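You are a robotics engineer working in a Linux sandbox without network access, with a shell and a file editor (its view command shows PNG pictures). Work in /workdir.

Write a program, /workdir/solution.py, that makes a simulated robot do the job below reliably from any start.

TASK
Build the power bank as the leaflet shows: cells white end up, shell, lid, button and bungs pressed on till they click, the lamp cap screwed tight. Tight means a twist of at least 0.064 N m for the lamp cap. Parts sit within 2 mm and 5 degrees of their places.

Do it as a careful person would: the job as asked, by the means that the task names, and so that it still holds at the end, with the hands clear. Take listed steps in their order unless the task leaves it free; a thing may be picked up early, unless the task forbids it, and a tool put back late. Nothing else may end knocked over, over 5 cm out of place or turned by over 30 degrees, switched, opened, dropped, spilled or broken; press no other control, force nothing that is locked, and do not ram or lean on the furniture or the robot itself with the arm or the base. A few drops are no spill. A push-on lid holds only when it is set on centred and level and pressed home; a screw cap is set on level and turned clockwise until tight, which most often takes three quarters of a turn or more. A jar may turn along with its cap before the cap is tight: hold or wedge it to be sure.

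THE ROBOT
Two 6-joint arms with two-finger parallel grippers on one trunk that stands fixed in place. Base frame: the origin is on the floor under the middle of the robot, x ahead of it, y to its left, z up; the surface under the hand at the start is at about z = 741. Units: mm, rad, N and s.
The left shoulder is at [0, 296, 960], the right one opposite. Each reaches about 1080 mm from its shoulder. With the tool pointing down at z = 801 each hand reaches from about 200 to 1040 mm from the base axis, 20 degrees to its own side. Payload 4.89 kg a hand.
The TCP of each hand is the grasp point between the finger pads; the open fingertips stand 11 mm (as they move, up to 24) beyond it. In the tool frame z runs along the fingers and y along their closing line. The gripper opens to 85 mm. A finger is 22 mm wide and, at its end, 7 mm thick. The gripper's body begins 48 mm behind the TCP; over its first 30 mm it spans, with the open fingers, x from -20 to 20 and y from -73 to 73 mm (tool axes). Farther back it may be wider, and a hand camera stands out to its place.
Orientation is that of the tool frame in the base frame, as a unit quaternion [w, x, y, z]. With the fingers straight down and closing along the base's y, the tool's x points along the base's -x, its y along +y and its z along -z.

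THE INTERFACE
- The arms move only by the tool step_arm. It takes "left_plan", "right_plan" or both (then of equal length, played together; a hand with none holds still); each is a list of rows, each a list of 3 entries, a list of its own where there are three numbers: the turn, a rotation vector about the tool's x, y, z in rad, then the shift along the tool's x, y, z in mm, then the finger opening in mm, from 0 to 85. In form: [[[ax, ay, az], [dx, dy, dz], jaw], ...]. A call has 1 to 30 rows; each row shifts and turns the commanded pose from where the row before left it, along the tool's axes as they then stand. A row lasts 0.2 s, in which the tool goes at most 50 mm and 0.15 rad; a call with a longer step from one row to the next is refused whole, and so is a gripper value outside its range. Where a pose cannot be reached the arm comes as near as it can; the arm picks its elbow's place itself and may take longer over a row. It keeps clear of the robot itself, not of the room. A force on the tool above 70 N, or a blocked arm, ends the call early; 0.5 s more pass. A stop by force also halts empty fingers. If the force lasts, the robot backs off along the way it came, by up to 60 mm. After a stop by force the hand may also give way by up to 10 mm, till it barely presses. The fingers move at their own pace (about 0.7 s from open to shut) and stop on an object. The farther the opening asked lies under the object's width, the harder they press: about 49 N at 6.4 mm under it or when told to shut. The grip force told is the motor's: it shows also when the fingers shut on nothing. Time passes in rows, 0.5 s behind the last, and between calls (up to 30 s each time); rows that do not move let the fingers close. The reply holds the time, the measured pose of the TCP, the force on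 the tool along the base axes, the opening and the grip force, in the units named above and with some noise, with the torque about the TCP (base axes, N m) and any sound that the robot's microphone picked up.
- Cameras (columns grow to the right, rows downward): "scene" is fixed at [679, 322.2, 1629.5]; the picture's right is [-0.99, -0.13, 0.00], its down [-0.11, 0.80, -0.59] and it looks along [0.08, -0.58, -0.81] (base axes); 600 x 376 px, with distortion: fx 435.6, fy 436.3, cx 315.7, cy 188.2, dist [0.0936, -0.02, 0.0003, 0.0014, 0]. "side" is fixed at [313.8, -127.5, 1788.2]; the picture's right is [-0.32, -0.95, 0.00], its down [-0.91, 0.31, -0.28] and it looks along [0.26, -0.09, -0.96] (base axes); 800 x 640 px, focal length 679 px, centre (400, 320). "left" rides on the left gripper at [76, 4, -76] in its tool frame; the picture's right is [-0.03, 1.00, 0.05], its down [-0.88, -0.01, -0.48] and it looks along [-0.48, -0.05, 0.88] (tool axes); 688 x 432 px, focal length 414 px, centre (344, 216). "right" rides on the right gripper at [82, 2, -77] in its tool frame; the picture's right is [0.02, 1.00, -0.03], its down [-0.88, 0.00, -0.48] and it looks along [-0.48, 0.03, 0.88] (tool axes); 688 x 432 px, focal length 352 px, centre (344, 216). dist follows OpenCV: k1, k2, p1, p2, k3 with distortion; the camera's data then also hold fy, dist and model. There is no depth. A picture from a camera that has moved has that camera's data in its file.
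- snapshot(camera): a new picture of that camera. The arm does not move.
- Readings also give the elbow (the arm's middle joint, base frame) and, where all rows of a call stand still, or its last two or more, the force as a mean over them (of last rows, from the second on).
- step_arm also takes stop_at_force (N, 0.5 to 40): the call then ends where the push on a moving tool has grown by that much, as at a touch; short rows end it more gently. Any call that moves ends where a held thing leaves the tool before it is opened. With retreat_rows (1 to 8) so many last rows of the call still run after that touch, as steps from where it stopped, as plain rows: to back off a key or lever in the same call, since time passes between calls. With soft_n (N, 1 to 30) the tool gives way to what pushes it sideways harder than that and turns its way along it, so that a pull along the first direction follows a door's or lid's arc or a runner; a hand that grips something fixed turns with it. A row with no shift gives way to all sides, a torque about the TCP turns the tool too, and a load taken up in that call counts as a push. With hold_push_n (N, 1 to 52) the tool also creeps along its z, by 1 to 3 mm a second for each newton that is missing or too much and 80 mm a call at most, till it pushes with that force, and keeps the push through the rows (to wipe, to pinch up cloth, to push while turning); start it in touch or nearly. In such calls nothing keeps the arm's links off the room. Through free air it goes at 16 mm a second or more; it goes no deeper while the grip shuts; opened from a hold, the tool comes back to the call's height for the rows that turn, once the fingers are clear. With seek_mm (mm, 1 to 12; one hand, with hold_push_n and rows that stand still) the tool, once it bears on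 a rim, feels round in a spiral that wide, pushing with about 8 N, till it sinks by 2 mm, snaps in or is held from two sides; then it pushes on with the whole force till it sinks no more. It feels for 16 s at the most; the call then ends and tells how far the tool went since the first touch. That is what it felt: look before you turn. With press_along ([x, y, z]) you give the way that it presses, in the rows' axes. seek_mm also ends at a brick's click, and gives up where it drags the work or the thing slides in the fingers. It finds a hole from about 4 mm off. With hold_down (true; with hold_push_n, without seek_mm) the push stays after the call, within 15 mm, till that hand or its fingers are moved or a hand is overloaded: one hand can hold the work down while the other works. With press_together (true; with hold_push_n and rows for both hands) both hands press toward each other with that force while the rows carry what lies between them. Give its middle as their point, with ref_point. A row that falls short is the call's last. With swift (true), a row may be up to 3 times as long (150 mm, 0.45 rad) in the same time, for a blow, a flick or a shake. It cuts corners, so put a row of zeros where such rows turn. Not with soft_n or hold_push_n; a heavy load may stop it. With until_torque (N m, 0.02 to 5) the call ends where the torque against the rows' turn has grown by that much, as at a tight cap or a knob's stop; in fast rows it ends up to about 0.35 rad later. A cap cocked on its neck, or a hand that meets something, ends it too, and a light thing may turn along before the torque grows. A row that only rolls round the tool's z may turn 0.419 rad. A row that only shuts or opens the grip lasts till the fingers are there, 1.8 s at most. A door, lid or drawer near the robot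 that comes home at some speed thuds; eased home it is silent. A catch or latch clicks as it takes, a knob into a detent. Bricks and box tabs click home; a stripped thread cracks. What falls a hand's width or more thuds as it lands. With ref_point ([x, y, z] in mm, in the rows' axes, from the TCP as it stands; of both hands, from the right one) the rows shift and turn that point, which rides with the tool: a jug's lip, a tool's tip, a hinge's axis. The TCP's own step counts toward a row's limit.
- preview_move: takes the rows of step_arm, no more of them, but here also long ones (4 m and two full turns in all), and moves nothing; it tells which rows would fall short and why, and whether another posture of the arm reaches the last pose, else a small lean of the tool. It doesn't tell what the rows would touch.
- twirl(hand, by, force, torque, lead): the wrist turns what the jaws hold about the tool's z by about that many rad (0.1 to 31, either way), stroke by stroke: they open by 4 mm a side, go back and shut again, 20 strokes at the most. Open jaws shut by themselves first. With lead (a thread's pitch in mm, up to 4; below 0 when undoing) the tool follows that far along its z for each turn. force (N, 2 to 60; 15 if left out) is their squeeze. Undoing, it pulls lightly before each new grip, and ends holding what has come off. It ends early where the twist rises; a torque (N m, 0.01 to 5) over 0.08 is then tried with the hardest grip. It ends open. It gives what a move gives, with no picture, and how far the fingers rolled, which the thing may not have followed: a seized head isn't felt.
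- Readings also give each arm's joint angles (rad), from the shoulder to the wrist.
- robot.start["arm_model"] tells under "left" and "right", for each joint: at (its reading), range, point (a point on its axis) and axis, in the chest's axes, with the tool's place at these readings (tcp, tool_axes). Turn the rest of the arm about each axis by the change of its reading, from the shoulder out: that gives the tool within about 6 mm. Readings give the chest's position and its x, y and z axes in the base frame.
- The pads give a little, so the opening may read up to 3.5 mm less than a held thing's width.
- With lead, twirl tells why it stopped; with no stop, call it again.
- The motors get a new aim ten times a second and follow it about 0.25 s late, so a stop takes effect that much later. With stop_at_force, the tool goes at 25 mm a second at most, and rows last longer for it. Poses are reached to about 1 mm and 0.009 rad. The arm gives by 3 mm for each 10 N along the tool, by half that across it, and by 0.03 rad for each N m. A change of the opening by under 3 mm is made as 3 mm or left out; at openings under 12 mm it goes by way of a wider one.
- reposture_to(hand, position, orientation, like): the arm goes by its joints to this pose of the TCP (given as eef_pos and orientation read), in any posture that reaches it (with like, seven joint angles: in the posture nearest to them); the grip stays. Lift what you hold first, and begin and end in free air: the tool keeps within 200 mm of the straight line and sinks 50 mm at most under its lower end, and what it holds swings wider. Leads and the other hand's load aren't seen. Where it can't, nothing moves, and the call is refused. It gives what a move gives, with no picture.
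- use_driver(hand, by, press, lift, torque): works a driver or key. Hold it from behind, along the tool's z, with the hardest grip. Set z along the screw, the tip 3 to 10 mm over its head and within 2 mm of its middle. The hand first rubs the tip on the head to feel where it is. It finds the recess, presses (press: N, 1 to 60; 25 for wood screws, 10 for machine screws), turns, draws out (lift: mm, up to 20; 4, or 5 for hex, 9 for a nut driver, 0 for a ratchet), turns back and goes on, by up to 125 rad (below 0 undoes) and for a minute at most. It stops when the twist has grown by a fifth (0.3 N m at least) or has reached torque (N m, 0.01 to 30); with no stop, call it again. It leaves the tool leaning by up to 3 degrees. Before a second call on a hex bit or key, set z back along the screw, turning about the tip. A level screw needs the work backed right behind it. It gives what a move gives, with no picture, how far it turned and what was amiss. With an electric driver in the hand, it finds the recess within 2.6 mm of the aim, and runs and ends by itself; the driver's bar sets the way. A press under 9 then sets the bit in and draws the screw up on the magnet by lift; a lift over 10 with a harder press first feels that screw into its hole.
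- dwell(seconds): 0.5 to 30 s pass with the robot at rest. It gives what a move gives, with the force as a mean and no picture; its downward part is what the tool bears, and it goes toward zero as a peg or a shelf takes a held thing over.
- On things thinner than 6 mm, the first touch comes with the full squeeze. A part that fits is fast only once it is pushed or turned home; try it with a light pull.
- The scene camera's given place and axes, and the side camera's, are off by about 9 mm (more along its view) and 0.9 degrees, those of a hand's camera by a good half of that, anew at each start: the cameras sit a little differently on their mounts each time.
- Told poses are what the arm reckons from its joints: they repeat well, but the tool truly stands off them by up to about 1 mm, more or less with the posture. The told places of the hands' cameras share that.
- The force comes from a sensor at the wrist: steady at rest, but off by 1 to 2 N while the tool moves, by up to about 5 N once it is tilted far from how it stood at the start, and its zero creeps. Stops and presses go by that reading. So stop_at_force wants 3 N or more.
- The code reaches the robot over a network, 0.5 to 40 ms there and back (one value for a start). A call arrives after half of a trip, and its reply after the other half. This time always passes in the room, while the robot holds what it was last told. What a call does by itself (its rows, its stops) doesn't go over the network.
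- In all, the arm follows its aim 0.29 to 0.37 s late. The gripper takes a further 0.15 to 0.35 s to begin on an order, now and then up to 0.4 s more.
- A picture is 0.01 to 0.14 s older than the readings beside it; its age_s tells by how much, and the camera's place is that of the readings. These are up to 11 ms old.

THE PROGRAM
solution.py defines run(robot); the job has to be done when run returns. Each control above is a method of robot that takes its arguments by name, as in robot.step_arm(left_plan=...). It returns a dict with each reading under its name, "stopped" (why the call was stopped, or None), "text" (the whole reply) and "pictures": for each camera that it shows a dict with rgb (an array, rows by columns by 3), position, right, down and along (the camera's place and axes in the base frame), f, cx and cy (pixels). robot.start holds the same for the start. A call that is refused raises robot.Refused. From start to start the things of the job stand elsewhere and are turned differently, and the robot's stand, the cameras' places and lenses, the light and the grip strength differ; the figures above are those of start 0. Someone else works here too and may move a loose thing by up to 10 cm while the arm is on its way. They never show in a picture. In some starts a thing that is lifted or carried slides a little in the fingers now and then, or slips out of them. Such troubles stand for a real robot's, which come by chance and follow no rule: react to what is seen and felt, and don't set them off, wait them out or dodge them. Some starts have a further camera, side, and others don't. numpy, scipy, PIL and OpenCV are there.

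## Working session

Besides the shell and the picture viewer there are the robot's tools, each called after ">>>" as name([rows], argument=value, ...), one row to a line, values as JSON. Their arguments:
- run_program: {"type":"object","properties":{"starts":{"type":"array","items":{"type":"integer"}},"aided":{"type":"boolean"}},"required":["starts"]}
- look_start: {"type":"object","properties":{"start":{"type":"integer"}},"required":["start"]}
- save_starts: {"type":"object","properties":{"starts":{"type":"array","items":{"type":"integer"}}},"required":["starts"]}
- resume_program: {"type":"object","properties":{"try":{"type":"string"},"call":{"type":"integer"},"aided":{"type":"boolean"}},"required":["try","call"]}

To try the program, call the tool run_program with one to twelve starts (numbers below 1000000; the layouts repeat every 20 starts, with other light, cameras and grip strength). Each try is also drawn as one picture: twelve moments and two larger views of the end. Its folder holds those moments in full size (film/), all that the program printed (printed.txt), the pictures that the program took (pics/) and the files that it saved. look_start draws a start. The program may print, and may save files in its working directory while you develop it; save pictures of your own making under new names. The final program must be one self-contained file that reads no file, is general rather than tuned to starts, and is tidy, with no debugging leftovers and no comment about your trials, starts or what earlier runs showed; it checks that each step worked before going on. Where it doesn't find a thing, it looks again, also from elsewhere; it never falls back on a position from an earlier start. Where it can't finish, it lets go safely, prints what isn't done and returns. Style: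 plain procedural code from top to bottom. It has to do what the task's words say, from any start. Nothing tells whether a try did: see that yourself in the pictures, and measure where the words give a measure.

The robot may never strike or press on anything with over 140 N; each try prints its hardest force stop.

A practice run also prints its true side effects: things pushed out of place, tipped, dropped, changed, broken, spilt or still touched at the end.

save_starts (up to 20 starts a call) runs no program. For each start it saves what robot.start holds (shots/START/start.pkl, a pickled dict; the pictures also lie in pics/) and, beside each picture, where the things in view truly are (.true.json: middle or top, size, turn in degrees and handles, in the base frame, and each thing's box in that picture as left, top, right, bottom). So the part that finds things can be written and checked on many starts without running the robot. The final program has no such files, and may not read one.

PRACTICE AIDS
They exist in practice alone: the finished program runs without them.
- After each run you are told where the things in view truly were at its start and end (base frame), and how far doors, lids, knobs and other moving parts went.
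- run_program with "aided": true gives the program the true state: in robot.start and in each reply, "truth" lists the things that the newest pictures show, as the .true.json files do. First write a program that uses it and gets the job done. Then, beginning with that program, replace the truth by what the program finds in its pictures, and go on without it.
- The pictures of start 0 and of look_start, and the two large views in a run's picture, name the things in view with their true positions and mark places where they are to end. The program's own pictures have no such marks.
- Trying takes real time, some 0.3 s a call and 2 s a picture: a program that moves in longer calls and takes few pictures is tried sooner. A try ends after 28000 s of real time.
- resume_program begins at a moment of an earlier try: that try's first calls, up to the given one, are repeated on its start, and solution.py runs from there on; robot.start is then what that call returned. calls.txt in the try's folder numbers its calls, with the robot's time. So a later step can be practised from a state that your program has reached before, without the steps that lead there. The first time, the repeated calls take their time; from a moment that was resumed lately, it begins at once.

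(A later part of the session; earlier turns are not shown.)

>>> run_program(starts=[42,44,54,57])

```text
start 42: the program ran to its end; ended at 913 s after 518 calls; force stops 0; side effects: none; picture: runs/024_start42/film.png
truly, at the start (base frame, mm): purple cell middle [574.0, 100.0, 772.0], turned 142.0 degrees; purple cell middle [678.0, 183.0, 776.0], turned 118.0 degrees; purple cell middle [648.0, 135.0, 776.0], turned -17.0 degrees; purple cell middle [687.0, 146.0, 776.0], turned -154.0 degrees; purple cell middle [658.0, 97.0, 776.0], turned -135.0 degrees; purple cell middle [697.0, 108.0, 776.0], turned 89.0 degrees; purple cell middle [619.0, -92.0, 772.0], turned 101.0 degrees; purple cell middle [675.0, -190.0, 772.0], turned -136.0 degrees; fibre divider middle [787.0, 94.0, 774.0], turned -88.0 degrees; charging board middle [788.0, 51.0, 779.0], turned -88.0 degrees; cell spacer middle [576.0, -326.0, 748.0], turned -63.0 degrees; contact plate middle [868.0, -96.0, 754.0], turned -93.0 degrees; case shell middle [949.0, -378.0, 767.0], turned -8.0 degrees; case lid middle [530.0, -3.0, 748.0], turned -12.0 degrees; lamp cap middle [579.0, -109.0, 747.0], turned -122.0 degrees; button cap middle [679.0, -471.0, 745.0], turned 65.0 degrees
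truly, at the end (base frame, mm): purple cell middle [744.0, -46.0, 783.0], turned 122.0 degrees; purple cell middle [748.0, -70.0, 783.0], turned 38.0 degrees; purple cell middle [727.0, -98.0, 783.0], turned 8.0 degrees; purple cell middle [731.0, -122.0, 783.0], turned -129.0 degrees; purple cell middle [752.0, -94.0, 783.0], turned 161.0 degrees; purple cell middle [756.0, -118.0, 783.0], turned 23.0 degrees; purple cell middle [719.0, -50.0, 783.0], turned 105.0 degrees; purple cell middle [723.0, -73.0, 783.0], turned -66.0 degrees; fibre divider middle [747.0, -137.0, 782.0], turned -81.0 degrees; charging board middle [788.0, 51.0, 779.0], turned -88.0 degrees; cell spacer middle [576.0, -326.0, 748.0], turned -63.0 degrees; contact plate middle [868.0, -96.0, 754.0], turned -93.0 degrees; case shell middle [949.0, -378.0, 767.0], turned -8.0 degrees; case lid middle [530.0, -3.0, 748.0], turned -12.0 degrees; lamp cap middle [579.0, -109.0, 747.0], turned -122.0 degrees; button cap middle [679.0, -471.0, 745.0], turned 65.0 degrees
no loose board is to be seen
no loose board is to be seen
no loose board is to be seen
no loose board is to be seen
no loose board is to be seen
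no loose board is to be seen
no loose board is to be seen
not done: the board could not be fitted

start 44: the program ran to its end; ended at 976 s after 563 calls; force stops 0; side effects: none; picture: runs/024_start44/film.png
truly, at the start (base frame, mm): purple cell middle [702.0, 195.0, 765.0], turned 48.0 degrees; purple cell middle [816.0, 46.0, 765.0], turned 61.0 degrees; purple cell middle [553.0, 37.0, 769.0], turned 29.0 degrees; purple cell middle [748.0, 103.0, 765.0], turned -115.0 degrees; purple cell middle [543.0, -3.0, 769.0], turned 179.0 degrees; purple cell middle [584.0, -14.0, 769.0], turned -139.0 degrees; purple cell middle [585.0, -203.0, 765.0], turned 175.0 degrees; purple cell middle [748.0, -178.0, 765.0], turned -99.0 degrees; fibre divider middle [710.0, 27.0, 768.0], turned -90.0 degrees; charging board middle [710.0, -18.0, 773.0], turned -90.0 degrees; cell spacer middle [539.0, -275.0, 740.0], turned -4.0 degrees; contact plate middle [820.0, -119.0, 747.0], turned 80.0 degrees; case shell middle [800.0, -463.0, 773.0], turned -97.0 degrees; case lid middle [860.0, 145.0, 740.0], turned 17.0 degrees; lamp cap middle [632.0, -356.0, 740.0], turned -64.0 degrees; button cap middle [578.0, -551.0, 737.0], turned -121.0 degrees
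truly, at the end (base frame, mm): purple cell middle [671.0, -172.0, 777.0], turned 90.0 degrees; purple cell middle [696.0, -198.0, 777.0], turned -16.0 degrees; purple cell middle [699.0, -122.0, 777.0], turned -3.0 degrees; purple cell middle [672.0, -147.0, 777.0], turned -72.0 degrees; purple cell middle [673.0, -121.0, 777.0], turned 161.0 degrees; purple cell middle [699.0, -148.0, 777.0], turned 144.0 degrees; purple cell middle [697.0, -173.0, 777.0], turned 113.0 degrees; purple cell middle [670.0, -198.0, 777.0], turned -42.0 degrees; fibre divider middle [682.0, -216.0, 776.0], turned -92.0 degrees; charging board middle [710.0, -18.0, 773.0], turned -90.0 degrees; cell spacer middle [539.0, -275.0, 740.0], turned -4.0 degrees; contact plate middle [820.0, -119.0, 747.0], turned 80.0 degrees; case shell middle [800.0, -463.0, 773.0], turned -97.0 degrees; case lid middle [860.0, 145.0, 740.0], turned 17.0 degrees; lamp cap middle [632.0, -356.0, 740.0], turned -64.0 degrees; button cap middle [578.0, -551.0, 737.0], turned -121.0 degrees
no loose board is to be seen
no loose board is to be seen
no loose board is to be seen
no loose board is to be seen
no loose board is to be seen
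no loose board is to be seen
no loose board is to be seen
not done: the board could not be fitted

start 54: the program ran to its end; ended at 955 s after 562 calls; force stops 0; side effects: none; picture: runs/024_start54/film.png
truly, at the start (base frame, mm): purple cell middle [506.0, -43.0, 781.0], turned -19.0 degrees; purple cell middle [696.0, 41.0, 785.0], turned 97.0 degrees; purple cell middle [649.0, 8.0, 785.0], turned -153.0 degrees; purple cell middle [690.0, 2.0, 785.0], turned 63.0 degrees; purple cell middle [643.0, -31.0, 785.0], turned 108.0 degrees; purple cell middle [684.0, -37.0, 785.0], turned 41.0 degrees; purple cell middle [638.0, -70.0, 785.0], turned -119.0 degrees; purple cell middle [576.0, -282.0, 781.0], turned 89.0 degrees; fibre divider middle [815.0, -174.0, 784.0], turned -121.0 degrees; charging board middle [793.0, -211.0, 789.0], turned -121.0 degrees; cell spacer middle [832.0, -1.0, 757.0], turned -94.0 degrees; contact plate middle [788.0, -328.0, 764.0], turned -81.0 degrees; case shell middle [779.0, -570.0, 776.0], turned -12.0 degrees; case lid middle [642.0, -537.0, 758.0], turned -96.0 degrees; lamp cap middle [526.0, -420.0, 757.0], turned -85.0 degrees; button cap middle [561.0, -446.0, 754.0], turned 93.0 degrees
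truly, at the end (base frame, mm): purple cell middle [689.0, -226.0, 793.0], turned -64.0 degrees; purple cell middle [685.0, -251.0, 793.0], turned 10.0 degrees; purple cell middle [660.0, -245.0, 793.0], turned -120.0 degrees; purple cell middle [654.0, -269.0, 793.0], turned 97.0 degrees; purple cell middle [649.0, -293.0, 793.0], turned 141.0 degrees; purple cell middle [680.0, -275.0, 793.0], turned -30.0 degrees; purple cell middle [674.0, -299.0, 793.0], turned 169.0 degrees; purple cell middle [664.0, -221.0, 793.0], turned 92.0 degrees; fibre divider middle [657.0, -314.0, 792.0], turned -101.0 degrees; charging board middle [793.0, -212.0, 789.0], turned -121.0 degrees; cell spacer middle [832.0, -1.0, 757.0], turned -94.0 degrees; contact plate middle [788.0, -328.0, 764.0], turned -81.0 degrees; case shell middle [779.0, -570.0, 776.0], turned -12.0 degrees; case lid middle [642.0, -537.0, 758.0], turned -96.0 degrees; lamp cap middle [526.0, -420.0, 757.0], turned -85.0 degrees; button cap middle [561.0, -446.0, 754.0], turned 93.0 degrees
no loose board is to be seen
no loose board is to be seen
no loose board is to be seen
no loose board is to be seen
no loose board is to be seen
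no loose board is to be seen
no loose board is to be seen
not done: the board could not be fitted

start 57: the program ran to its end; ended at 955 s after 536 calls; force stops 0; side effects: none; picture: runs/024_start57/film.png
truly, at the start (base frame, mm): purple cell middle [513.0, 94.0, 769.0], turned -7.0 degrees; purple cell middle [736.0, -2.0, 769.0], turned 97.0 degrees; purple cell middle [569.0, 60.0, 769.0], turned 109.0 degrees; purple cell middle [665.0, -16.0, 773.0], turned -121.0 degrees; purple cell middle [615.0, -36.0, 773.0], turned 65.0 degrees; purple cell middle [651.0, -51.0, 773.0], turned 82.0 degrees; purple cell middle [457.0, -216.0, 769.0], turned -94.0 degrees; purple cell middle [489.0, -258.0, 769.0], turned 70.0 degrees; fibre divider middle [775.0, -146.0, 771.0], turned -82.0 degrees; charging board middle [780.0, -186.0, 776.0], turned -82.0 degrees; cell spacer middle [744.0, -298.0, 757.0], turned 89.0 degrees; contact plate middle [842.0, -24.0, 743.0], turned -12.0 degrees; case shell middle [830.0, -594.0, 764.0], turned -55.0 degrees; case lid middle [694.0, -494.0, 747.0], turned -83.0 degrees; lamp cap middle [498.0, -344.0, 746.0], turned -63.0 degrees; button cap middle [558.0, -347.0, 743.0], turned -117.0 degrees
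truly, at the end (base frame, mm): purple cell middle [646.0, -278.0, 780.0], turned -95.0 degrees; purple cell middle [622.0, -273.0, 780.0], turned 146.0 degrees; purple cell middle [635.0, -204.0, 780.0], turned 84.0 degrees; purple cell middle [654.0, -232.0, 780.0], turned 154.0 degrees; purple cell middle [650.0, -255.0, 780.0], turned -20.0 degrees; purple cell middle [626.0, -250.0, 780.0], turned 132.0 degrees; purple cell middle [630.0, -227.0, 780.0], turned -43.0 degrees; purple cell middle [658.0, -209.0, 780.0], turned 60.0 degrees; fibre divider middle [631.0, -291.0, 779.0], turned -100.0 degrees; charging board middle [780.0, -186.0, 776.0], turned -82.0 degrees; cell spacer middle [744.0, -298.0, 757.0], turned 89.0 degrees; contact plate middle [842.0, -24.0, 743.0], turned -12.0 degrees; case shell middle [830.0, -594.0, 764.0], turned -55.0 degrees; case lid middle [694.0, -494.0, 747.0], turned -83.0 degrees; lamp cap middle [498.0, -344.0, 746.0], turned -63.0 degrees; button cap middle [558.0, -347.0, 743.0], turned -117.0 degrees
no loose board is to be seen
no loose board is to be seen
no loose board is to be seen
no loose board is to be seen
no loose board is to be seen
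no loose board is to be seen
no loose board is to be seen
not done: the board could not be fitted
```

```bash
cd /workdir/dev; wc -l src/*.py; ls /workdir/runs | tail -8
```

```text
   89 src/a_base.py
  122 src/b_parts.py
  128 src/c_arm.py
  135 src/d_move.py
  226 src/e_see.py
  109 src/f_setup.py
  194 src/g_find.py
   62 src/h_grasp.py
  130 src/i_carry.py
  161 src/j_build.py
 1356 total
020_start21
021_start21
022_start21
023_start21
024_start42
024_start44
024_start54
024_start57
```

```bash
cd /workdir/dev; cat src/a_base.py src/b_parts.py src/c_arm.py
```

```text
"""Builds the power bank on the cell holder that sits in the jig.

Poses are 4 x 4 matrices in mm. The sizes of parts are nominal and grow with the
kit's scale, which is measured on the holder. A part's origin is the middle of
its foot. The bench frame lies on the table under the holder, x to the right and
y away from the robot.
"""
import cv2
import numpy as np
from scipy.optimize import least_squares, minimize
from scipy.spatial.transform import Rotation

STATE = {}


class Trouble(Exception):
    """A step did not go as it should."""


# ---------------------------------------------------------------- geometry

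def shift(x, y, z):
    pose = np.eye(4)
    pose[:3, 3] = x, y, z
    return pose


def spin(x, y, z):
    pose = np.eye(4)
    pose[:3, :3] = cv2.Rodrigues(np.array([x, y, z], float))[0]
    return pose


def invert(pose):
    back = np.eye(4)
    back[:3, :3] = pose[:3, :3].T
    back[:3, 3] = -pose[:3, 3] @ pose[:3, :3]
    return back


def apply(pose, points):
    return np.asarray(points, float) @ pose[:3, :3].T + pose[:3, 3]


def rotation_vector(pose):
    return Rotation.from_matrix(pose[:3, :3]).as_rotvec()


def yaw_of(pose):
    return np.arctan2(pose[1, 0], pose[0, 0])


def tilt_of(pose):
    return np.arccos(np.clip(pose[2, 2], -1, 1))


def upright(point, yaw):
    return shift(*point) @ spin(0, 0, yaw)


def length(vector):
    return np.linalg.norm(vector, axis=-1)


def unit(vector):
    return vector / np.maximum(length(vector), 1e-9)[..., None]


def box(size_x, size_y, low, high, x=0.0, y=0.0):
    return np.array([[x + i * size_x, y + j * size_y, z]
                     for z in (low, high) for i, j in ((-.5, -.5), (.5, -.5), (.5, .5), (-.5, .5))])


def rectangle(size_x, size_y, z, x=0.0, y=0.0):
    return box(size_x, size_y, z, z, x, y)[:4]


def circle(radius, z, x=0.0, y=0.0):
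    angles = np.arange(24) * np.pi / 12
    return np.stack([x + radius * np.cos(angles), y + radius * np.sin(angles), np.full(24, float(z))], 1)


def drum(radius, low, high, x=0.0, y=0.0):
    return np.vstack([circle(radius, low, x, y), circle(radius, high, x, y)])


DOWN = spin(0, np.pi, 0)


# ---------------------------------------------------------------- the parts

def loop(points, colour, sign=1, **more):
    """A convex outline; sign tells whether its inside is higher (1) or lower (-1) in that channel."""
    return {"points": points, "channel": colour, "sign": sign, **more}


def solid(size_x, size_y, low, high, x=0.0, y=0.0, radius=0.0):
    """An upright block with rounded corners."""
    return x, y, (low + high) / 2, size_x / 2, size_y / 2, (high - low) / 2, radius


def post(radius, low, high, x=0.0, y=0.0):
    return solid(2 * radius, 2 * radius, low, high, x, y, radius)


def hold(width, low, high, points=((0, 0),), yaws=(0,), tilts=(0, -.2, .25, .5, .75), asides=(0,), cost=0, **more):
    """Places for the pads, which reach down to low on faces that end at high.

    spare: how much wider the fingers open; squeeze: how much narrower they shut;
    fetch: it serves only to bring the part nearer; frame: the part is turned by this first.
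    """
    return [{"width": width, "low": low, "high": high, "point": point, "yaw": yaw, "tilt": tilt, "aside": aside,
             "cost": cost + 8 * abs(tilt) + 0.1 * abs(aside), "spare": 12, "squeeze": 20, "fetch": False,
             "frame": np.eye(4), **more} for point in points for yaw in yaws for tilt in tilts for aside in asides]


CELL_GRID = [(x, y) for x in (-37.5, -12.5, 12.5, 37.5) for y in (-13, 13)]
CELLS_X = -17.25        # the middle of the cells on the holder, whose origin is level with its sockets' floors
HOLDER_TOP = 12.1
STANDING = np.eye(4)
ON_END, ON_SIDE = spin(0, np.pi / 2, 0), spin(-np.pi / 2, 0, 0)
BOTH_WAYS, ACROSS, ALL_ROUND = (0, np.pi), (np.pi / 2, -np.pi / 2), np.arange(24) * np.pi / 12
CARDS = ("divider", "board")
SLANTS = (-1.1, -.9, -.7, .7, .9, 1.1)

# count: how many the power bank takes; hull: the body as it shows; solids: the room it takes up;
# colour: its paint; rests: the ways of lying in which that finds it; turns: the turns that leave
# it the same; loops: the outlines that show on it; holds: where to take it as it stands or lies.
PARTS = {
    "holder": {
        "count": 1, "hull": box(135.6, 50, 0, HOLDER_TOP), "turns": (0,),
        "solids": [solid(135.6, 50, 0, HOLDER_TOP), solid(156, 74, -12, 4), solid(200, 22, -12, -2)],
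        "loops": [loop(circle(6.05, 0, x + CELLS_X, y), "grey", well=(HOLDER_TOP, 8.6)) for x, y in CELL_GRID]},
    "shell": {
        "count": 1, "hull": box(141, 55, 0, 80), "colour": "teal", "rests": [STANDING, ON_SIDE], "turns": BOTH_WAYS,
        "solids": [solid(141, 2, 0, 80, 0, y) for y in (-26.5, 26.5)] + [solid(2, 55, 0, 80, x) for x in (-69.5, 69.5)],
        "loops": [loop(box(141, 55, 0, 80), "teal")],
        "holds": hold(55, 60, 80)
        + hold(2, 58, 80, [(69.5, 0)], ACROSS, SLANTS, spare=16, fetch=True)
        + hold(2, -22, 0, [(69.5, 0)], ACROSS, SLANTS, spare=16, fetch=True, frame=DOWN)},
    "lid": {
        "count": 1, "hull": box(141, 55.5, 6, 11.5), "colour": "black", "rests": [STANDING], "turns": (0,),
        "solids": [solid(141, 55.5, 0, 11.5), post(8.5, 11, 17, -42.2), post(2.5, 11, 17, 5)],
        "loops": [loop(box(141, 55.5, 6, 11.5), "grey", -1, round=4), loop(circle(8.45, 17, -42.2), "grey")],
        "holds": hold(55, 6, 11.5, yaws=BOTH_WAYS)},
    "spacer": {
        "count": 1, "hull": box(99.2, 49.3, 0, 10), "turns": BOTH_WAYS,
        "solids": [solid(99.2, 49.3, 0, 10), post(2, 10, 16, -25), post(2, 10, 16, 25)],
        "loops": [loop(circle(5.45, 10, x, y), "grey", -1) for x, y in CELL_GRID],
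        "held": [loop(circle(5.45, 10, x, y), "grey", 0) for x, y in CELL_GRID]
        + [loop(box(99, 49, 0, 10), "grey", 0, round=4)],
        "holds": hold(49, 2.5, 10)},
    "plate": {
        "count": 1, "hull": box(91.3, 39.7, 0, 1.7), "colour": "orange", "rests": [STANDING], "turns": BOTH_WAYS,
        "solids": [solid(91.3, 39.7, 0, 1.7), solid(21.6, 13.7, 0, 10)],
        "loops": [loop(box(91.3, 39.7, 0, 1.7), "warm", round=4), loop(box(21.6, 13.7, 2, 9.9), "lemon", round=2)],
        "holds": hold(14, 3.8, 10)},
    "cell": {
        "count": 8, "hull": drum(9, 0, 65), "colour": "purple", "rests": [ON_END], "turns": ALL_ROUND,
        "solids": [post(9, 0, 65)],
        "loops": [loop(drum(9, 0.5, 64), "purple"), loop(circle(7.15, 64), "grey")],
        "holds": hold(18, 46, 64, asides=(0, -5.5, 5.5), spare=9)},
    "divider": {
        "count": 1, "hull": box(1.8, 42, 0, 62), "colour": "red", "rests": [STANDING, ON_END], "turns": BOTH_WAYS,
        "solids": [solid(1.8, 42, 0, 62)],
        "loops": [loop(box(1.8, 42, 0, 62), "red")],
        "holds": hold(42, 42, 62, asides=(0, -4, 4), squeeze=2.5)},
    "board": {
        "count": 1, "hull": box(7, 42, 0, 73), "colour": "green", "rests": [ON_END], "turns": (0,),
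        "solids": [solid(7, 42, 0, 73)],
        "loops": [loop(rectangle(5, 12, 73, 0, y), "grey", -1, round=1) for y in (-12, 12)]
        + [loop(box(1.6, 41.6, 0, 65), "green", round=2)],
        "holds": hold(41.6, 44, 64, yaws=BOTH_WAYS)},
    "cap": {
        "count": 1, "hull": drum(14, 0, 11), "turns": ALL_ROUND,
        "solids": [post(14, 0, 15)],
        "loops": [loop(circle(13.9, 11), "grey")],
        "held": [loop(drum(13.9, 0, 11), "grey", 0), loop(circle(13.9, 11), "grey", 0)],
        "holds": hold(27.7, 3.5, 11)},
    "button": {
        "count": 1, "hull": drum(7.15, 0, 9.6), "colour": "orange", "rests": [STANDING], "turns": ALL_ROUND,
        "solids": [post(7.15, 0, 9.6)],
        "loops": [loop(drum(7.15, 0, 9.6), "warm")],
        "holds": hold(14.8, 3, 9.6)},
    "bung": {
        "count": 2, "hull": box(12, 18, 4, 12), "colour": "yellow", "rests": [STANDING], "turns": BOTH_WAYS,
        "solids": [solid(12, 18, 0, 12)],
        "loops": [loop(box(11.6, 17.4, 4.3, 11.8), "warm", round=2)],
        "holds": hold(11.4, 6.5, 12, yaws=ACROSS[:1], asides=(0, -3, 3)) + hold(17.4, 5, 12, fetch=True)},
}


def step(kind, base, place, entry, seated, push, finish=None):
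    """A part's place on its base; how far above it the part can first touch, and lies when it has gone in;
    the force that guides it in; how it is made fast."""
    return {"kind": kind, "base": base, "place": place, "entry": entry, "seated": seated, "push": push, "finish": finish}


STEPS = [step("cell", "holder", (x + CELLS_X, y, 0), HOLDER_TOP, 4, 10) for x, y in CELL_GRID] + [
    step("divider", "holder", (38, 0, 0), HOLDER_TOP, 4, 5),
    step("board", "holder", (56, 0, 0), HOLDER_TOP, 4, 8),
    step("spacer", "holder", (CELLS_X, 0, 57), 8, 2.5, 8),
    step("plate", "spacer", (0, 0, 10), 6, 2.5, 6),
    step("shell", "holder", (0, 0, 0), 74, 4, 10, "click"),
    step("lid", "shell", (0, 0, 74), 6, 3.5, 8, "click"),
    step("button", "lid", (5, 0, 12), 4.5, 2.8, 4, "click"),
    step("cap", "lid", (-42, 0, 15.5), 1.5, 1, 3, "screw"),
    step("bung", "lid", (56, -12, 7.7), 4, 6, 4, "click"),
    step("bung", "lid", (56, 12, 7.7), 4, 6, 4, "click")]


# ---------------------------------------------------------------- the arms and the room

OTHER = {"left": "right", "right": "left"}
WALL_X = 440            # the side wall in the bench frame
WALL_Y = 400            # the back wall
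FRONT_Y = -380          # the table's front edge
ROLL_LIMIT = 2.97
TRANSIT = 135           # height over the table at which the hand and its load travel
LOOK_BACK = 60          # how far behind its place the hand stops for a close look


def read_arm(start, hand):
    """The arm's link lengths and its camera's mount, from the robot's own data."""
    model = start["arm_model"][hand]
    chest = told_pose(start, hand)[:3, 3] - model["tcp"]
    points = np.array(model["point"]) + chest
    across, link = np.array(model["axis"][1]), np.array(model["axis"][5])
    tool = shift(*(np.array(model["tcp"]) + chest))
    tool[:3, :3] = np.array(model["tool_axes"]).T

    def span(i, j):
        return length(np.cross(points[j] - points[i], across))

    return {"base": points[0], "upper": span(1, 3), "fore": span(3, 4),
            "offset": (points[5] - points[0]) @ across, "link": abs((points[6] - points[5]) @ link),
            "hand": (tool[:3, 3] - points[5]) @ tool[:3, 2], "aim": tool, "sent": tool, "trim": np.eye(4), "jaw": 85.0,
            "mount": invert(tool) @ camera_pose(start["pictures"][hand]), "error": np.eye(4), "load": None,
            "calibrated": False}


def told_pose(reply, hand):
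    w, x, y, z = reply[hand + "_orientation"]
    pose = shift(*reply[hand + "_eef_pos"])
    pose[:3, :3] = Rotation.from_quat([x, y, z, w]).as_matrix()
    return pose


def wrist_axes(hand, point, along):
    """The wrist's centre, the arm plane's two level axes and the direction of the wrist link."""
    arm = STATE[hand]
    wrist = point - arm["hand"] * along
    out = wrist - arm["base"]
    heading = np.arctan2(out[1], out[0]) - np.arcsin(np.clip(arm["offset"] / length(out[:2]), -1, 1))
    ahead = np.array([np.cos(heading), np.sin(heading), 0])
    across = np.array([-ahead[1], ahead[0], 0])
    return wrist, ahead, across, unit(np.cross(along, across))


def roll_of(hand, pose):
    link = wrist_axes(hand, pose[:3, 3], pose[:3, 2])[3]
    return np.arctan2(link @ pose[:3, 1], -link @ pose[:3, 0])


def rolled_pose(hand, point, along, roll):
    link = wrist_axes(hand, point, along)[3]
    x = -np.cos(roll) * link - np.sin(roll) * np.cross(along, link)
    pose = shift(*point)
    pose[:3, :3] = np.stack([x, np.cross(along, x), along], 1)
    return pose


def arm_balls(hand, pose):
    """Balls (x, y, z, radius) that wrap the arm, and the reach in mm that it has to spare."""
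    arm = STATE[hand]
    wrist, ahead, across, link = wrist_axes(hand, pose[:3, 3], pose[:3, 2])
    inward = across * np.sign(arm["offset"])
    end = wrist - arm["link"] * link - arm["offset"] * across
    reach = length(end - arm["base"])
    way = (end - arm["base"]) / reach
    part = min((reach ** 2 + arm["upper"] ** 2 - arm["fore"] ** 2) / (2 * reach), arm["upper"])
    elbow = arm["base"] + part * way + np.sqrt(max(arm["upper"] ** 2 - part ** 2, 0)) * np.cross(way, across)
    balls = [[*(elbow + t * (end - elbow)), 48] for t in (.2, .4, .6, .8)]
    balls += [[*(elbow + t * inward), 62] for t in (7, 140)]
    balls += [[*(end + t * inward), 48] for t in (-8, 65, 134)]
    balls += [[*(wrist + t * pose[:3, 2]), 48] for t in (-15, 45, 100)]
    return np.array(balls), min(arm["upper"] + arm["fore"] - reach, reach - 200)


def tip_depth(jaw):
    """How far the fingertips stand beyond the TCP at this opening."""
    return np.sqrt(57.15 ** 2 - (jaw / 2 - 5.4) ** 2) - 32.5


def hand_balls(jaw):
    """Balls in the tool frame that wrap the fingers, the gripper's body and the camera."""
    tip, half = tip_depth(jaw), jaw / 2
    balls = [[0, 0, -88, 40], [0, 0, -120, 42], [92, 0, -95, 34], [55, 0, -110, 16]]
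    for side in (-1, 1):
        balls += [[x, side * (half + 3.5), tip - z, 3.5] for x in (-7.5, 0, 7.5) for z in (3.5, 14, 25)]
        balls += [[0, side * (half + 7), tip - 22, 8], [0, side * (half + 12), tip - 42, 13],
                  [0, side * (half / 2 + 31), -62, 21], [0, side * (half / 2 + 4), tip - 58, 19]]
    return np.array(balls, float)


def moved_balls(pose, balls):
    return np.column_stack([apply(pose, balls[:, :3]), balls[:, 3]])


def note_parked(hand):
    """Notes the room that an arm takes up while the other one works."""
    pose = STATE[hand]["aim"]
    STATE[hand]["parked"] = np.vstack([arm_balls(hand, pose)[0], moved_balls(pose, hand_balls(85.0))])


def box_gap(balls, pose, low, high):
    """The least distance from the balls to a box given by its corners in its own frame."""
    local = apply(invert(pose), balls[:, :3])
    outside = np.maximum(np.array(low) - local, local - np.array(high))
    return (length(np.maximum(outside, 0)) + np.minimum(outside.max(1), 0) - balls[:, 3]).min()


def room_gap(hand, pose, jaw, load=None):
    """The clearance in mm of arm, hand and load from the room and the robot; below 0 if out of reach."""
    links, spare = arm_balls(hand, pose)
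    if spare < 6 or abs(roll_of(hand, pose)) > ROLL_LIMIT:
        return -100.0
    gripper = moved_balls(pose, hand_balls(jaw))
    parked = STATE[OTHER[hand]]["parked"]
    balls = np.vstack([links, gripper] + ([] if load is None else [moved_balls(pose, load)]))
    gaps = [(length(a[:, None, :3] - b[:, :3]) - a[:, 3:] - b[:, 3]).min() - margin
            for a, b, margin in ((balls, parked, 25), (gripper, links[:9], 10))]
    if "bench" in STATE:
        local = moved_balls(invert(STATE["bench"]), balls)
        gaps += [(WALL_X - local[:, 0] - local[:, 3]).min(), (WALL_Y - local[:, 1] - local[:, 3]).min(),
                 box_gap(balls, *STATE["leaflet"])]
    return min(gaps)
```

```bash
cd /workdir/dev; cat src/d_move.py src/e_see.py
```

```text
# ---------------------------------------------------------------- moving

def told(hand):
    return told_pose(STATE["reply"], hand)


def opening(hand):
    return STATE["reply"][hand + "_opening"]


def resync(hand):
    """Takes the pose that the arm was stopped at as the one it is told to keep."""
    arm, pose = STATE[hand], told(hand)
    if length(rotation_vector(invert(pose) @ arm["aim"])) < 0.012:
        pose[:3, :3] = arm["aim"][:3, :3]
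    arm.update(aim=pose, sent=pose, trim=np.eye(4))


def follow(hand, poses, jaw=None, **options):
    """Plays the poses as rows. Tells whether a stop ended them."""
    arm = STATE[hand]
    if jaw is not None:
        arm["jaw"] = float(np.clip(jaw, 0, 85))
    for first in range(0, len(poses), 30):
        rows = []
        for pose in poses[first:first + 30]:
            move = invert(arm["sent"]) @ pose @ arm["trim"]
            rows.append([rotation_vector(move).tolist(), move[:3, 3].tolist(), arm["jaw"]])
            arm.update(aim=pose, sent=pose @ arm["trim"])
        STATE["reply"] = STATE["robot"].step_arm(**{hand + "_plan": rows}, **options)
        stopped = bool(STATE["reply"]["stopped"])
        if stopped or "hold_push_n" in options:
            resync(hand)
        if arm["load"] and opening(hand) < arm["load"]["least"]:
            kind, arm["load"] = arm["load"]["kind"], None
            raise Trouble(f"the {kind} slipped out of the fingers")
        if stopped:
            return True
    return False


def line(hand, start, end, stride=45.0):
    """Poses on the straight way between two, turning so that the wrist stays within its range."""
    rolls = roll_of(hand, start), roll_of(hand, end)
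    count = max(1, int(np.ceil(length(end[:3, 3] - start[:3, 3]) / stride)))
    while count < 200:
        poses = []
        for t in np.arange(1, count) / count:
            between = (1 - t) * start + t * end
            poses.append(rolled_pose(hand, between[:3, 3], unit(between[:3, 2]), (1 - t) * rolls[0] + t * rolls[1]))
        poses.append(end)
        steepest = max(length(rotation_vector(invert(a) @ b)) for a, b in zip([start] + poses, poses))
        if steepest < 0.14:
            return poses
        count = int(count * steepest / 0.135) + 1
    raise Trouble(f"the {hand} wrist cannot turn that way")


def glide(hand, goal, stride=45.0, jaw=None, **options):
    return follow(hand, line(hand, STATE[hand]["aim"], goal, stride), jaw, **options)


def settle(hand, goal, stride=45.0):
    """Goes to a pose and makes up for what the arm misses it by, also in the moves that follow."""
    arm = STATE[hand]
    point = arm["load"]["grip"][:3, 3] if arm["load"] else np.zeros(3)
    stopped = glide(hand, goal, stride)
    for _ in range(7):
        miss = apply(goal, point) - apply(told(hand), point)
        if stopped or length(miss[:2]) < 0.33 and abs(miss[2]) < 0.8:
            break
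        arm["trim"] = invert(goal) @ shift(*0.7 * miss) @ goal @ arm["trim"]
        stopped = follow(hand, [goal])


def set_jaw(hand, jaw):
    follow(hand, [STATE[hand]["aim"]], jaw)


def load_balls(hand):
    load = STATE[hand]["load"]
    return None if load is None else moved_balls(load["grip"], load["balls"])


def raised(pose, jaw, load=None):
    """The pose lifted till hand and load pass over everything on the table."""
    balls = moved_balls(pose, hand_balls(jaw) if load is None else np.vstack([hand_balls(jaw), load]))
    return shift(0, 0, max(0, STATE["table"] + TRANSIT - (balls[:, 2] - balls[:, 3]).min())) @ pose


def route(hand, goal, jaw):
    """A way up, across and down that keeps clear of the room."""
    start, load = STATE[hand]["aim"], load_balls(hand)
    first, last = raised(start, jaw, load), raised(goal, jaw, load)
    roll = (roll_of(hand, first) + roll_of(hand, last)) / 2
    hubs = [[]]
    if "bench" in STATE:
        for x, y, z in ((0, -150, 260), (100, -50, 280), (-150, -150, 260), (-300, -150, 300)):
            hubs.append([rolled_pose(hand, apply(STATE["bench"], [x, y, z]), np.array([0, 0, -1.0]), roll)])
    least = min(2.0, room_gap(hand, first, jaw, load), room_gap(hand, last, jaw, load)) - 2
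    for hub in hubs:
        stops = [first] + hub + [last]
        across = [pose for a, b in zip(stops, stops[1:]) for pose in line(hand, a, b)]
        across = [raised(pose, jaw, load) for pose in across]
        if all(room_gap(hand, pose, jaw, load) >= least for pose in across):
            stops = [start, first, first] + across + [last, goal, goal]
            return [pose for a, b in zip(stops, stops[1:]) for pose in line(hand, a, b)]
    raise Trouble(f"no free way for the {hand} hand")


def travel(hand, goal, jaw=None):
    """Takes the hand over the things to a pose in free air."""
    STATE[hand]["trim"] = np.eye(4)
    for _ in range(3):
        stopped = follow(hand, route(hand, goal, STATE[hand]["jaw"] if jaw is None else jaw), jaw)
        miss = invert(goal) @ told(hand)
        if not stopped and length(miss[:3, 3]) < 3 and length(rotation_vector(miss)) < 0.025:
            return
        resync(hand)
    raise Trouble(f"the {hand} hand did not get to its place")


def park(hand):
    side = 1 if hand == "left" else -1
    point = np.array([370, 450 if hand == "left" else -170, 1230.0])
    if length(STATE[hand]["aim"][:3, 3] - point) > 20:
        travel(hand, rolled_pose(hand, point, np.array([0, 0, -1.0]), side * -0.2), 85)
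    note_parked(hand)


def take_turn(hand):
    """Gets the other arm out of this one's way."""
    park(OTHER[hand])


# ---------------------------------------------------------------- pictures

CHANNELS = {"grey": (.33, .34, .33), "purple": (.5, -1, .5), "warm": (.7, .3, -1), "lemon": (-.6, 1.3, -.7),
            "red": (1, -.7, -.3), "teal": (-1.1, .8, .3), "green": (-.9, 1.5, -.6)}
PAINTS = {"purple": (245, 295, .3), "red": (-25, 24, .4), "orange": (0, 40, .4), "yellow": (39, 66, .5),
          "green": (85, 170, .17), "teal": (150, 204, .38)}       # least and greatest hue, least saturation


def camera_pose(picture):
    pose = shift(*picture["position"])
    pose[:3, :3] = Rotation.from_matrix(np.array([picture["right"], picture["down"], picture["along"]]).T).as_matrix()
    return pose


def snap(hand):
    picture = STATE["robot"].snapshot(camera=hand)["pictures"][hand]
    return prepared({"hand": hand, "rgb": picture["rgb"], "told": camera_pose(picture), "f": picture["f"],
                     "centre": np.array([picture["cx"] - .5, picture["cy"] - .5]), "jaw": opening(hand)})


def prepared(view):
    """Masks the hand's own fingers and takes out the colour cast, which their grey shows."""
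    arm, tool = STATE[view["hand"]], tool_at(view)
    tip, half = tip_depth(view["jaw"]), view["jaw"] / 2
    pads, free = None, np.zeros(view["rgb"].shape[:2], np.uint8)
    free[2:-2, 2:-2] = 1
    for side in (-1, 1):
        pads = paint(view, apply(tool, box(16, 3, tip - 34, tip - 12, 0, side * (half + 3.5))), pads)
        pad = box(23.5, 9, tip - 40, tip, 0, side * (half + 3.9))
        link = np.vstack([box(20, 12, tip - 9, tip - 6, 0, side * (half + 8)),
                          box(26, 24, tip - 50, tip - 38, 0, side * (half + 11))])
        knuckle = np.vstack([box(34, 22, tip - 52, tip - 42, 0, side * (half + 11)),
                             box(40, 60, -66, -50, 0, side * 45)])
        for body in (pad, link, knuckle):
            paint(view, apply(tool, body), free, 0)
    white = arm.setdefault("white", view["rgb"][pads > 0].mean(0))
    return {**view, "rgb": view["rgb"] * np.float32(white.mean() / white), "free": free}


def eye(view):
    return view["told"] @ STATE[view["hand"]]["error"]


def tool_at(view):
    return view["told"] @ invert(STATE[view["hand"]]["mount"])


def project(view, points, camera=None):
    local = apply(invert(eye(view) if camera is None else camera), points)
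    return local[..., :2] / np.maximum(local[..., 2:], 1) * view["f"] + view["centre"]


def on_level(view, pixels, z):
    flat = (np.asarray(pixels, float) - view["centre"]) / view["f"]
    camera = eye(view)
    way = np.concatenate([flat, np.ones(flat.shape[:-1] + (1,))], -1) @ camera[:3, :3].T
    return camera[:3, 3] + way * (z - camera[2, 3]) / np.minimum(way[..., 2:], -0.05)


def sample(image, pixels, how=cv2.INTER_LINEAR):
    grid = np.asarray(pixels, np.float32)
    flat = grid.reshape(-1, 1, 2) if grid.ndim < 3 else grid
    return cv2.remap(image, flat, None, how).reshape(grid.shape[:-1] + image.shape[2:])


def shows(view, points):
    """Which of the points lie in the picture and clear of the fingers."""
    return sample(view["free"], project(view, points), cv2.INTER_NEAREST) > 0


def channel(view, name):
    if name not in view:
        view[name] = cv2.GaussianBlur(view["rgb"] @ np.float32(CHANNELS[name]), (0, 0), 0.7)
    return view[name]


def silhouette(view, points):
    return cv2.convexHull(np.clip(project(view, points), -5000, 5000).astype(np.float32))


def paint(view, points, mask=None, value=1):
    """Fills the outline of a convex body in a mask."""
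    mask = np.zeros(view["rgb"].shape[:2], np.uint8) if mask is None else mask
    return cv2.fillConvexPoly(mask, np.round(silhouette(view, points) * 8).astype(np.int32), value, shift=3)


def painted(view, colour):
    """The mask of the pixels that have this colour."""
    if "paints" not in view:
        hue, saturation, value = cv2.split(cv2.cvtColor(cv2.GaussianBlur(view["rgb"], (0, 0), 0.7), cv2.COLOR_RGB2HSV))
        masks = {name: ((hue - low) % 360 < high - low) & (saturation > least) & (saturation * value > 9)
                 for name, (low, high, least) in PAINTS.items()}
        masks["green"] &= value < 0.8 * np.median(value)
        masks["black"] = (value < 0.52 * np.median(value)) & (saturation < 0.35)
        view["paints"] = {name: mask & (view["free"] > 0) for name, mask in masks.items()}
    return view["paints"][colour]


def spots(view, z, radius, sign):
    """The places on a level where bright (sign 1) or dark (sign -1) round spots show, the clearest first."""
    corner = on_level(view, view["centre"], z) - [450, 450, 0]
    square = rectangle(100, 100, 0, 450, 450)
    warp = cv2.getPerspectiveTransform(np.float32(project(view, corner + square)), np.float32(square[:, :2]))
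    image = cv2.warpPerspective(np.log(channel(view, "grey") + 25), warp, (900, 900), borderMode=cv2.BORDER_REPLICATE)
    disc = np.float32(np.clip(radius + 0.5 - np.hypot(*np.mgrid[-24:25, -24:25]), 0, 1))
    kernel = disc - cv2.GaussianBlur(disc, (0, 0), 2.2)
    strength = cv2.filter2D(image, -1, sign * kernel / kernel[kernel > 0].sum())
    strength *= cv2.warpPerspective(view["free"], warp, (900, 900))
    rows, columns = np.nonzero((strength >= cv2.dilate(strength, np.ones((15, 15)))) & (strength > 0.06))
    return corner + np.stack([columns, rows, 0 * rows], 1)[np.argsort(-strength[rows, columns])[:120]]


def grids(points, sizes):
    """The places (pose, scale, count) where points form the two rows of four of the cells, best first."""
    flat = points[:, 0] + 1j * points[:, 1]
    model = np.array([complex(x, y) for x, y in CELL_GRID])
    apart = np.abs(flat[:, None] - flat)
    found = []
    for i, j in zip(*np.nonzero((apart > 75 * sizes[0]) & (apart < 75 * sizes[1]))):
        miss = np.abs((flat[i] + (model - model[0]) * (flat[j] - flat[i]) / 75)[:, None] - flat)
        hit = miss.min(1) < 3.5
        if hit.sum() >= 6:
            turn, middle = np.polyfit(model[hit], flat[miss.argmin(1)[hit]], 1)
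            found.append((upright([middle.real, middle.imag, points[0, 2]], np.angle(turn)), abs(turn),
                          hit.sum() - miss.min(1)[hit].mean() / 4))
    return sorted(found, key=lambda item: -item[2])


def outline_samples(view, camera, pose, size, loops):
    """Points on a part's outlines with their outward directions in the picture, loop by loop."""
    source = apply(invert(pose), camera[:3, 3]) / size
    for loop in loops:
        corners = loop["points"]
        if np.ptp(corners[:, 2]) == 0 and source[2] < corners[0, 2] + 0.15 * length(source):
            continue
        pixels = project(view, apply(pose, corners * size), camera).astype(np.float32)
        order = cv2.convexHull(pixels, returnPoints=False).ravel()
        points, normals = [], []
        for i, j in zip(order, np.roll(order, -1)):
            span = length(corners[j] - corners[i])
            trim = min(loop.get("round", 0) / span, 0.4)
            count = int(np.clip(max(span / 2.5, length(pixels[j] - pixels[i]) / 5), 1, 24))
            t = trim + (1 - 2 * trim) * (np.arange(count)[:, None] + .5) / count
            points += list(corners[i] * (1 - t) + corners[j] * t)
            normals += [unit((pixels[j] - pixels[i])[::-1] * [1, -1])] * count
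        points, normals = np.array(points), np.array(normals)
        seen = sample(view["free"], project(view, apply(pose, points * size), camera), cv2.INTER_NEAREST) > 0
        if "well" in loop:
            depth, radius = loop["well"]
            mouth = points + (source - points) * depth / (source[2] - points[:, 2:])
            seen &= length((mouth - corners.mean(0))[:, :2]) < radius
        if seen.any():
            yield points[seen], normals[seen], loop


def signed(fall, sign):
    return sign * fall if sign else np.abs(fall)


def edge_points(image, pixels, normals, sign, reach):
    """The steepest fall (sign 1), rise (sign -1) or either (sign 0) of the image along each outward normal."""
    steps = np.arange(-reach - 1, reach + 1.01, 0.25)
    profile = sample(image, pixels[:, None] + steps[:, None] * normals[:, None], cv2.INTER_CUBIC)
    slope = signed(profile[:, :-4] - profile[:, 4:], sign)
    best = np.clip(slope.argmax(1), 1, slope.shape[1] - 2)
    before, peak, after = (slope[np.arange(len(best)), best + k] for k in (-1, 0, 1))
    offset = steps[best + 2] + 0.125 * np.clip((before - after) / np.minimum(before - 2 * peak + after, -1e-6), -2, 2)
    return pixels + offset[:, None] * normals, (np.abs(offset) < reach) & (peak > 3.5)


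def fit(views, loops, pose, axes, spread, reaches=(6, 3, 2)):
    """Moves a part till its outlines lie on the pictures' edges.

    spread gives the uncertainty of the shift and the turn in the frame axes, then,
    if wanted, of the scale and of the camera's shift and turn; 0 holds a value fixed.
    Returns the pose, the share of the outline that was met, the scale and the camera's error.
    """
    spread = np.r_[spread, np.zeros(13 - len(spread))]

    def unpack(free):
        x = np.zeros(13)
        x[spread > 0] = free * spread[spread > 0]
        return (axes @ shift(*x[:3]) @ spin(*x[3:6]) @ invert(axes) @ pose, STATE["scale"] * (1 + x[6]),
                shift(*x[7:10]) @ spin(*x[10:]))

    def misses(free):
        place, size, off = unpack(free)
        return np.concatenate([((project(view, apply(place, points * size), camera @ off) - edges) * normals).sum(1)
                               for view, camera, points, edges, normals in matches])

    free = np.zeros((spread > 0).sum())
    for reach in reaches:
        place, size, off = unpack(free)
        matches, total = [], 0
        for view in views:
            camera, found = eye(view) @ off, []
            for points, normals, loop in outline_samples(view, camera, place, size, loops):
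                pixels = project(view, apply(place, points * size), camera)
                edges, good = edge_points(channel(view, loop["channel"]), pixels, normals, loop["sign"], reach)
                found.append((points[good], edges[good], normals[good]))
                total += len(points)
            if found:
                matches.append((view, eye(view), *map(np.concatenate, zip(*found))))
        if sum(len(match[2]) for match in matches) < max(8, total / 5):
            return pose, 0.0, STATE["scale"], np.eye(4)
        soft = max(0.5, reach / 4)
        free = least_squares(lambda x: np.r_[soft * np.arcsinh(misses(x) / soft), 0.6 * x], free,
                             loss="soft_l1", f_scale=2 * soft, max_nfev=12, xtol=1e-3).x
    place, size, off = unpack(free)
    return place, (np.abs(misses(free)) < 1).sum() / total, size, off


def ranked(views, loops, poses):
    """Poses that look much alike, sorted by how well their outlines meet the pictures' edges."""
    poses = np.array(poses)
    scores = np.zeros(len(poses))
    for view in views:
        for points, normals, loop in outline_samples(view, eye(view), poses[len(poses) // 2], STATE["scale"], loops):
            pixels = project(view, np.einsum("pij,nj->pni", poses[:, :3, :3], points * STATE["scale"])
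                             + poses[:, None, :3, 3])
            image = channel(view, loop["channel"])
            fall = signed(sample(image, pixels - 2 * normals) - sample(image, pixels + 2 * normals), loop["sign"])
            scores += (np.clip(fall, -10, 25) * sample(view["free"], pixels, cv2.INTER_NEAREST)).sum(1)
    return poses[np.argsort(-scores)]
```

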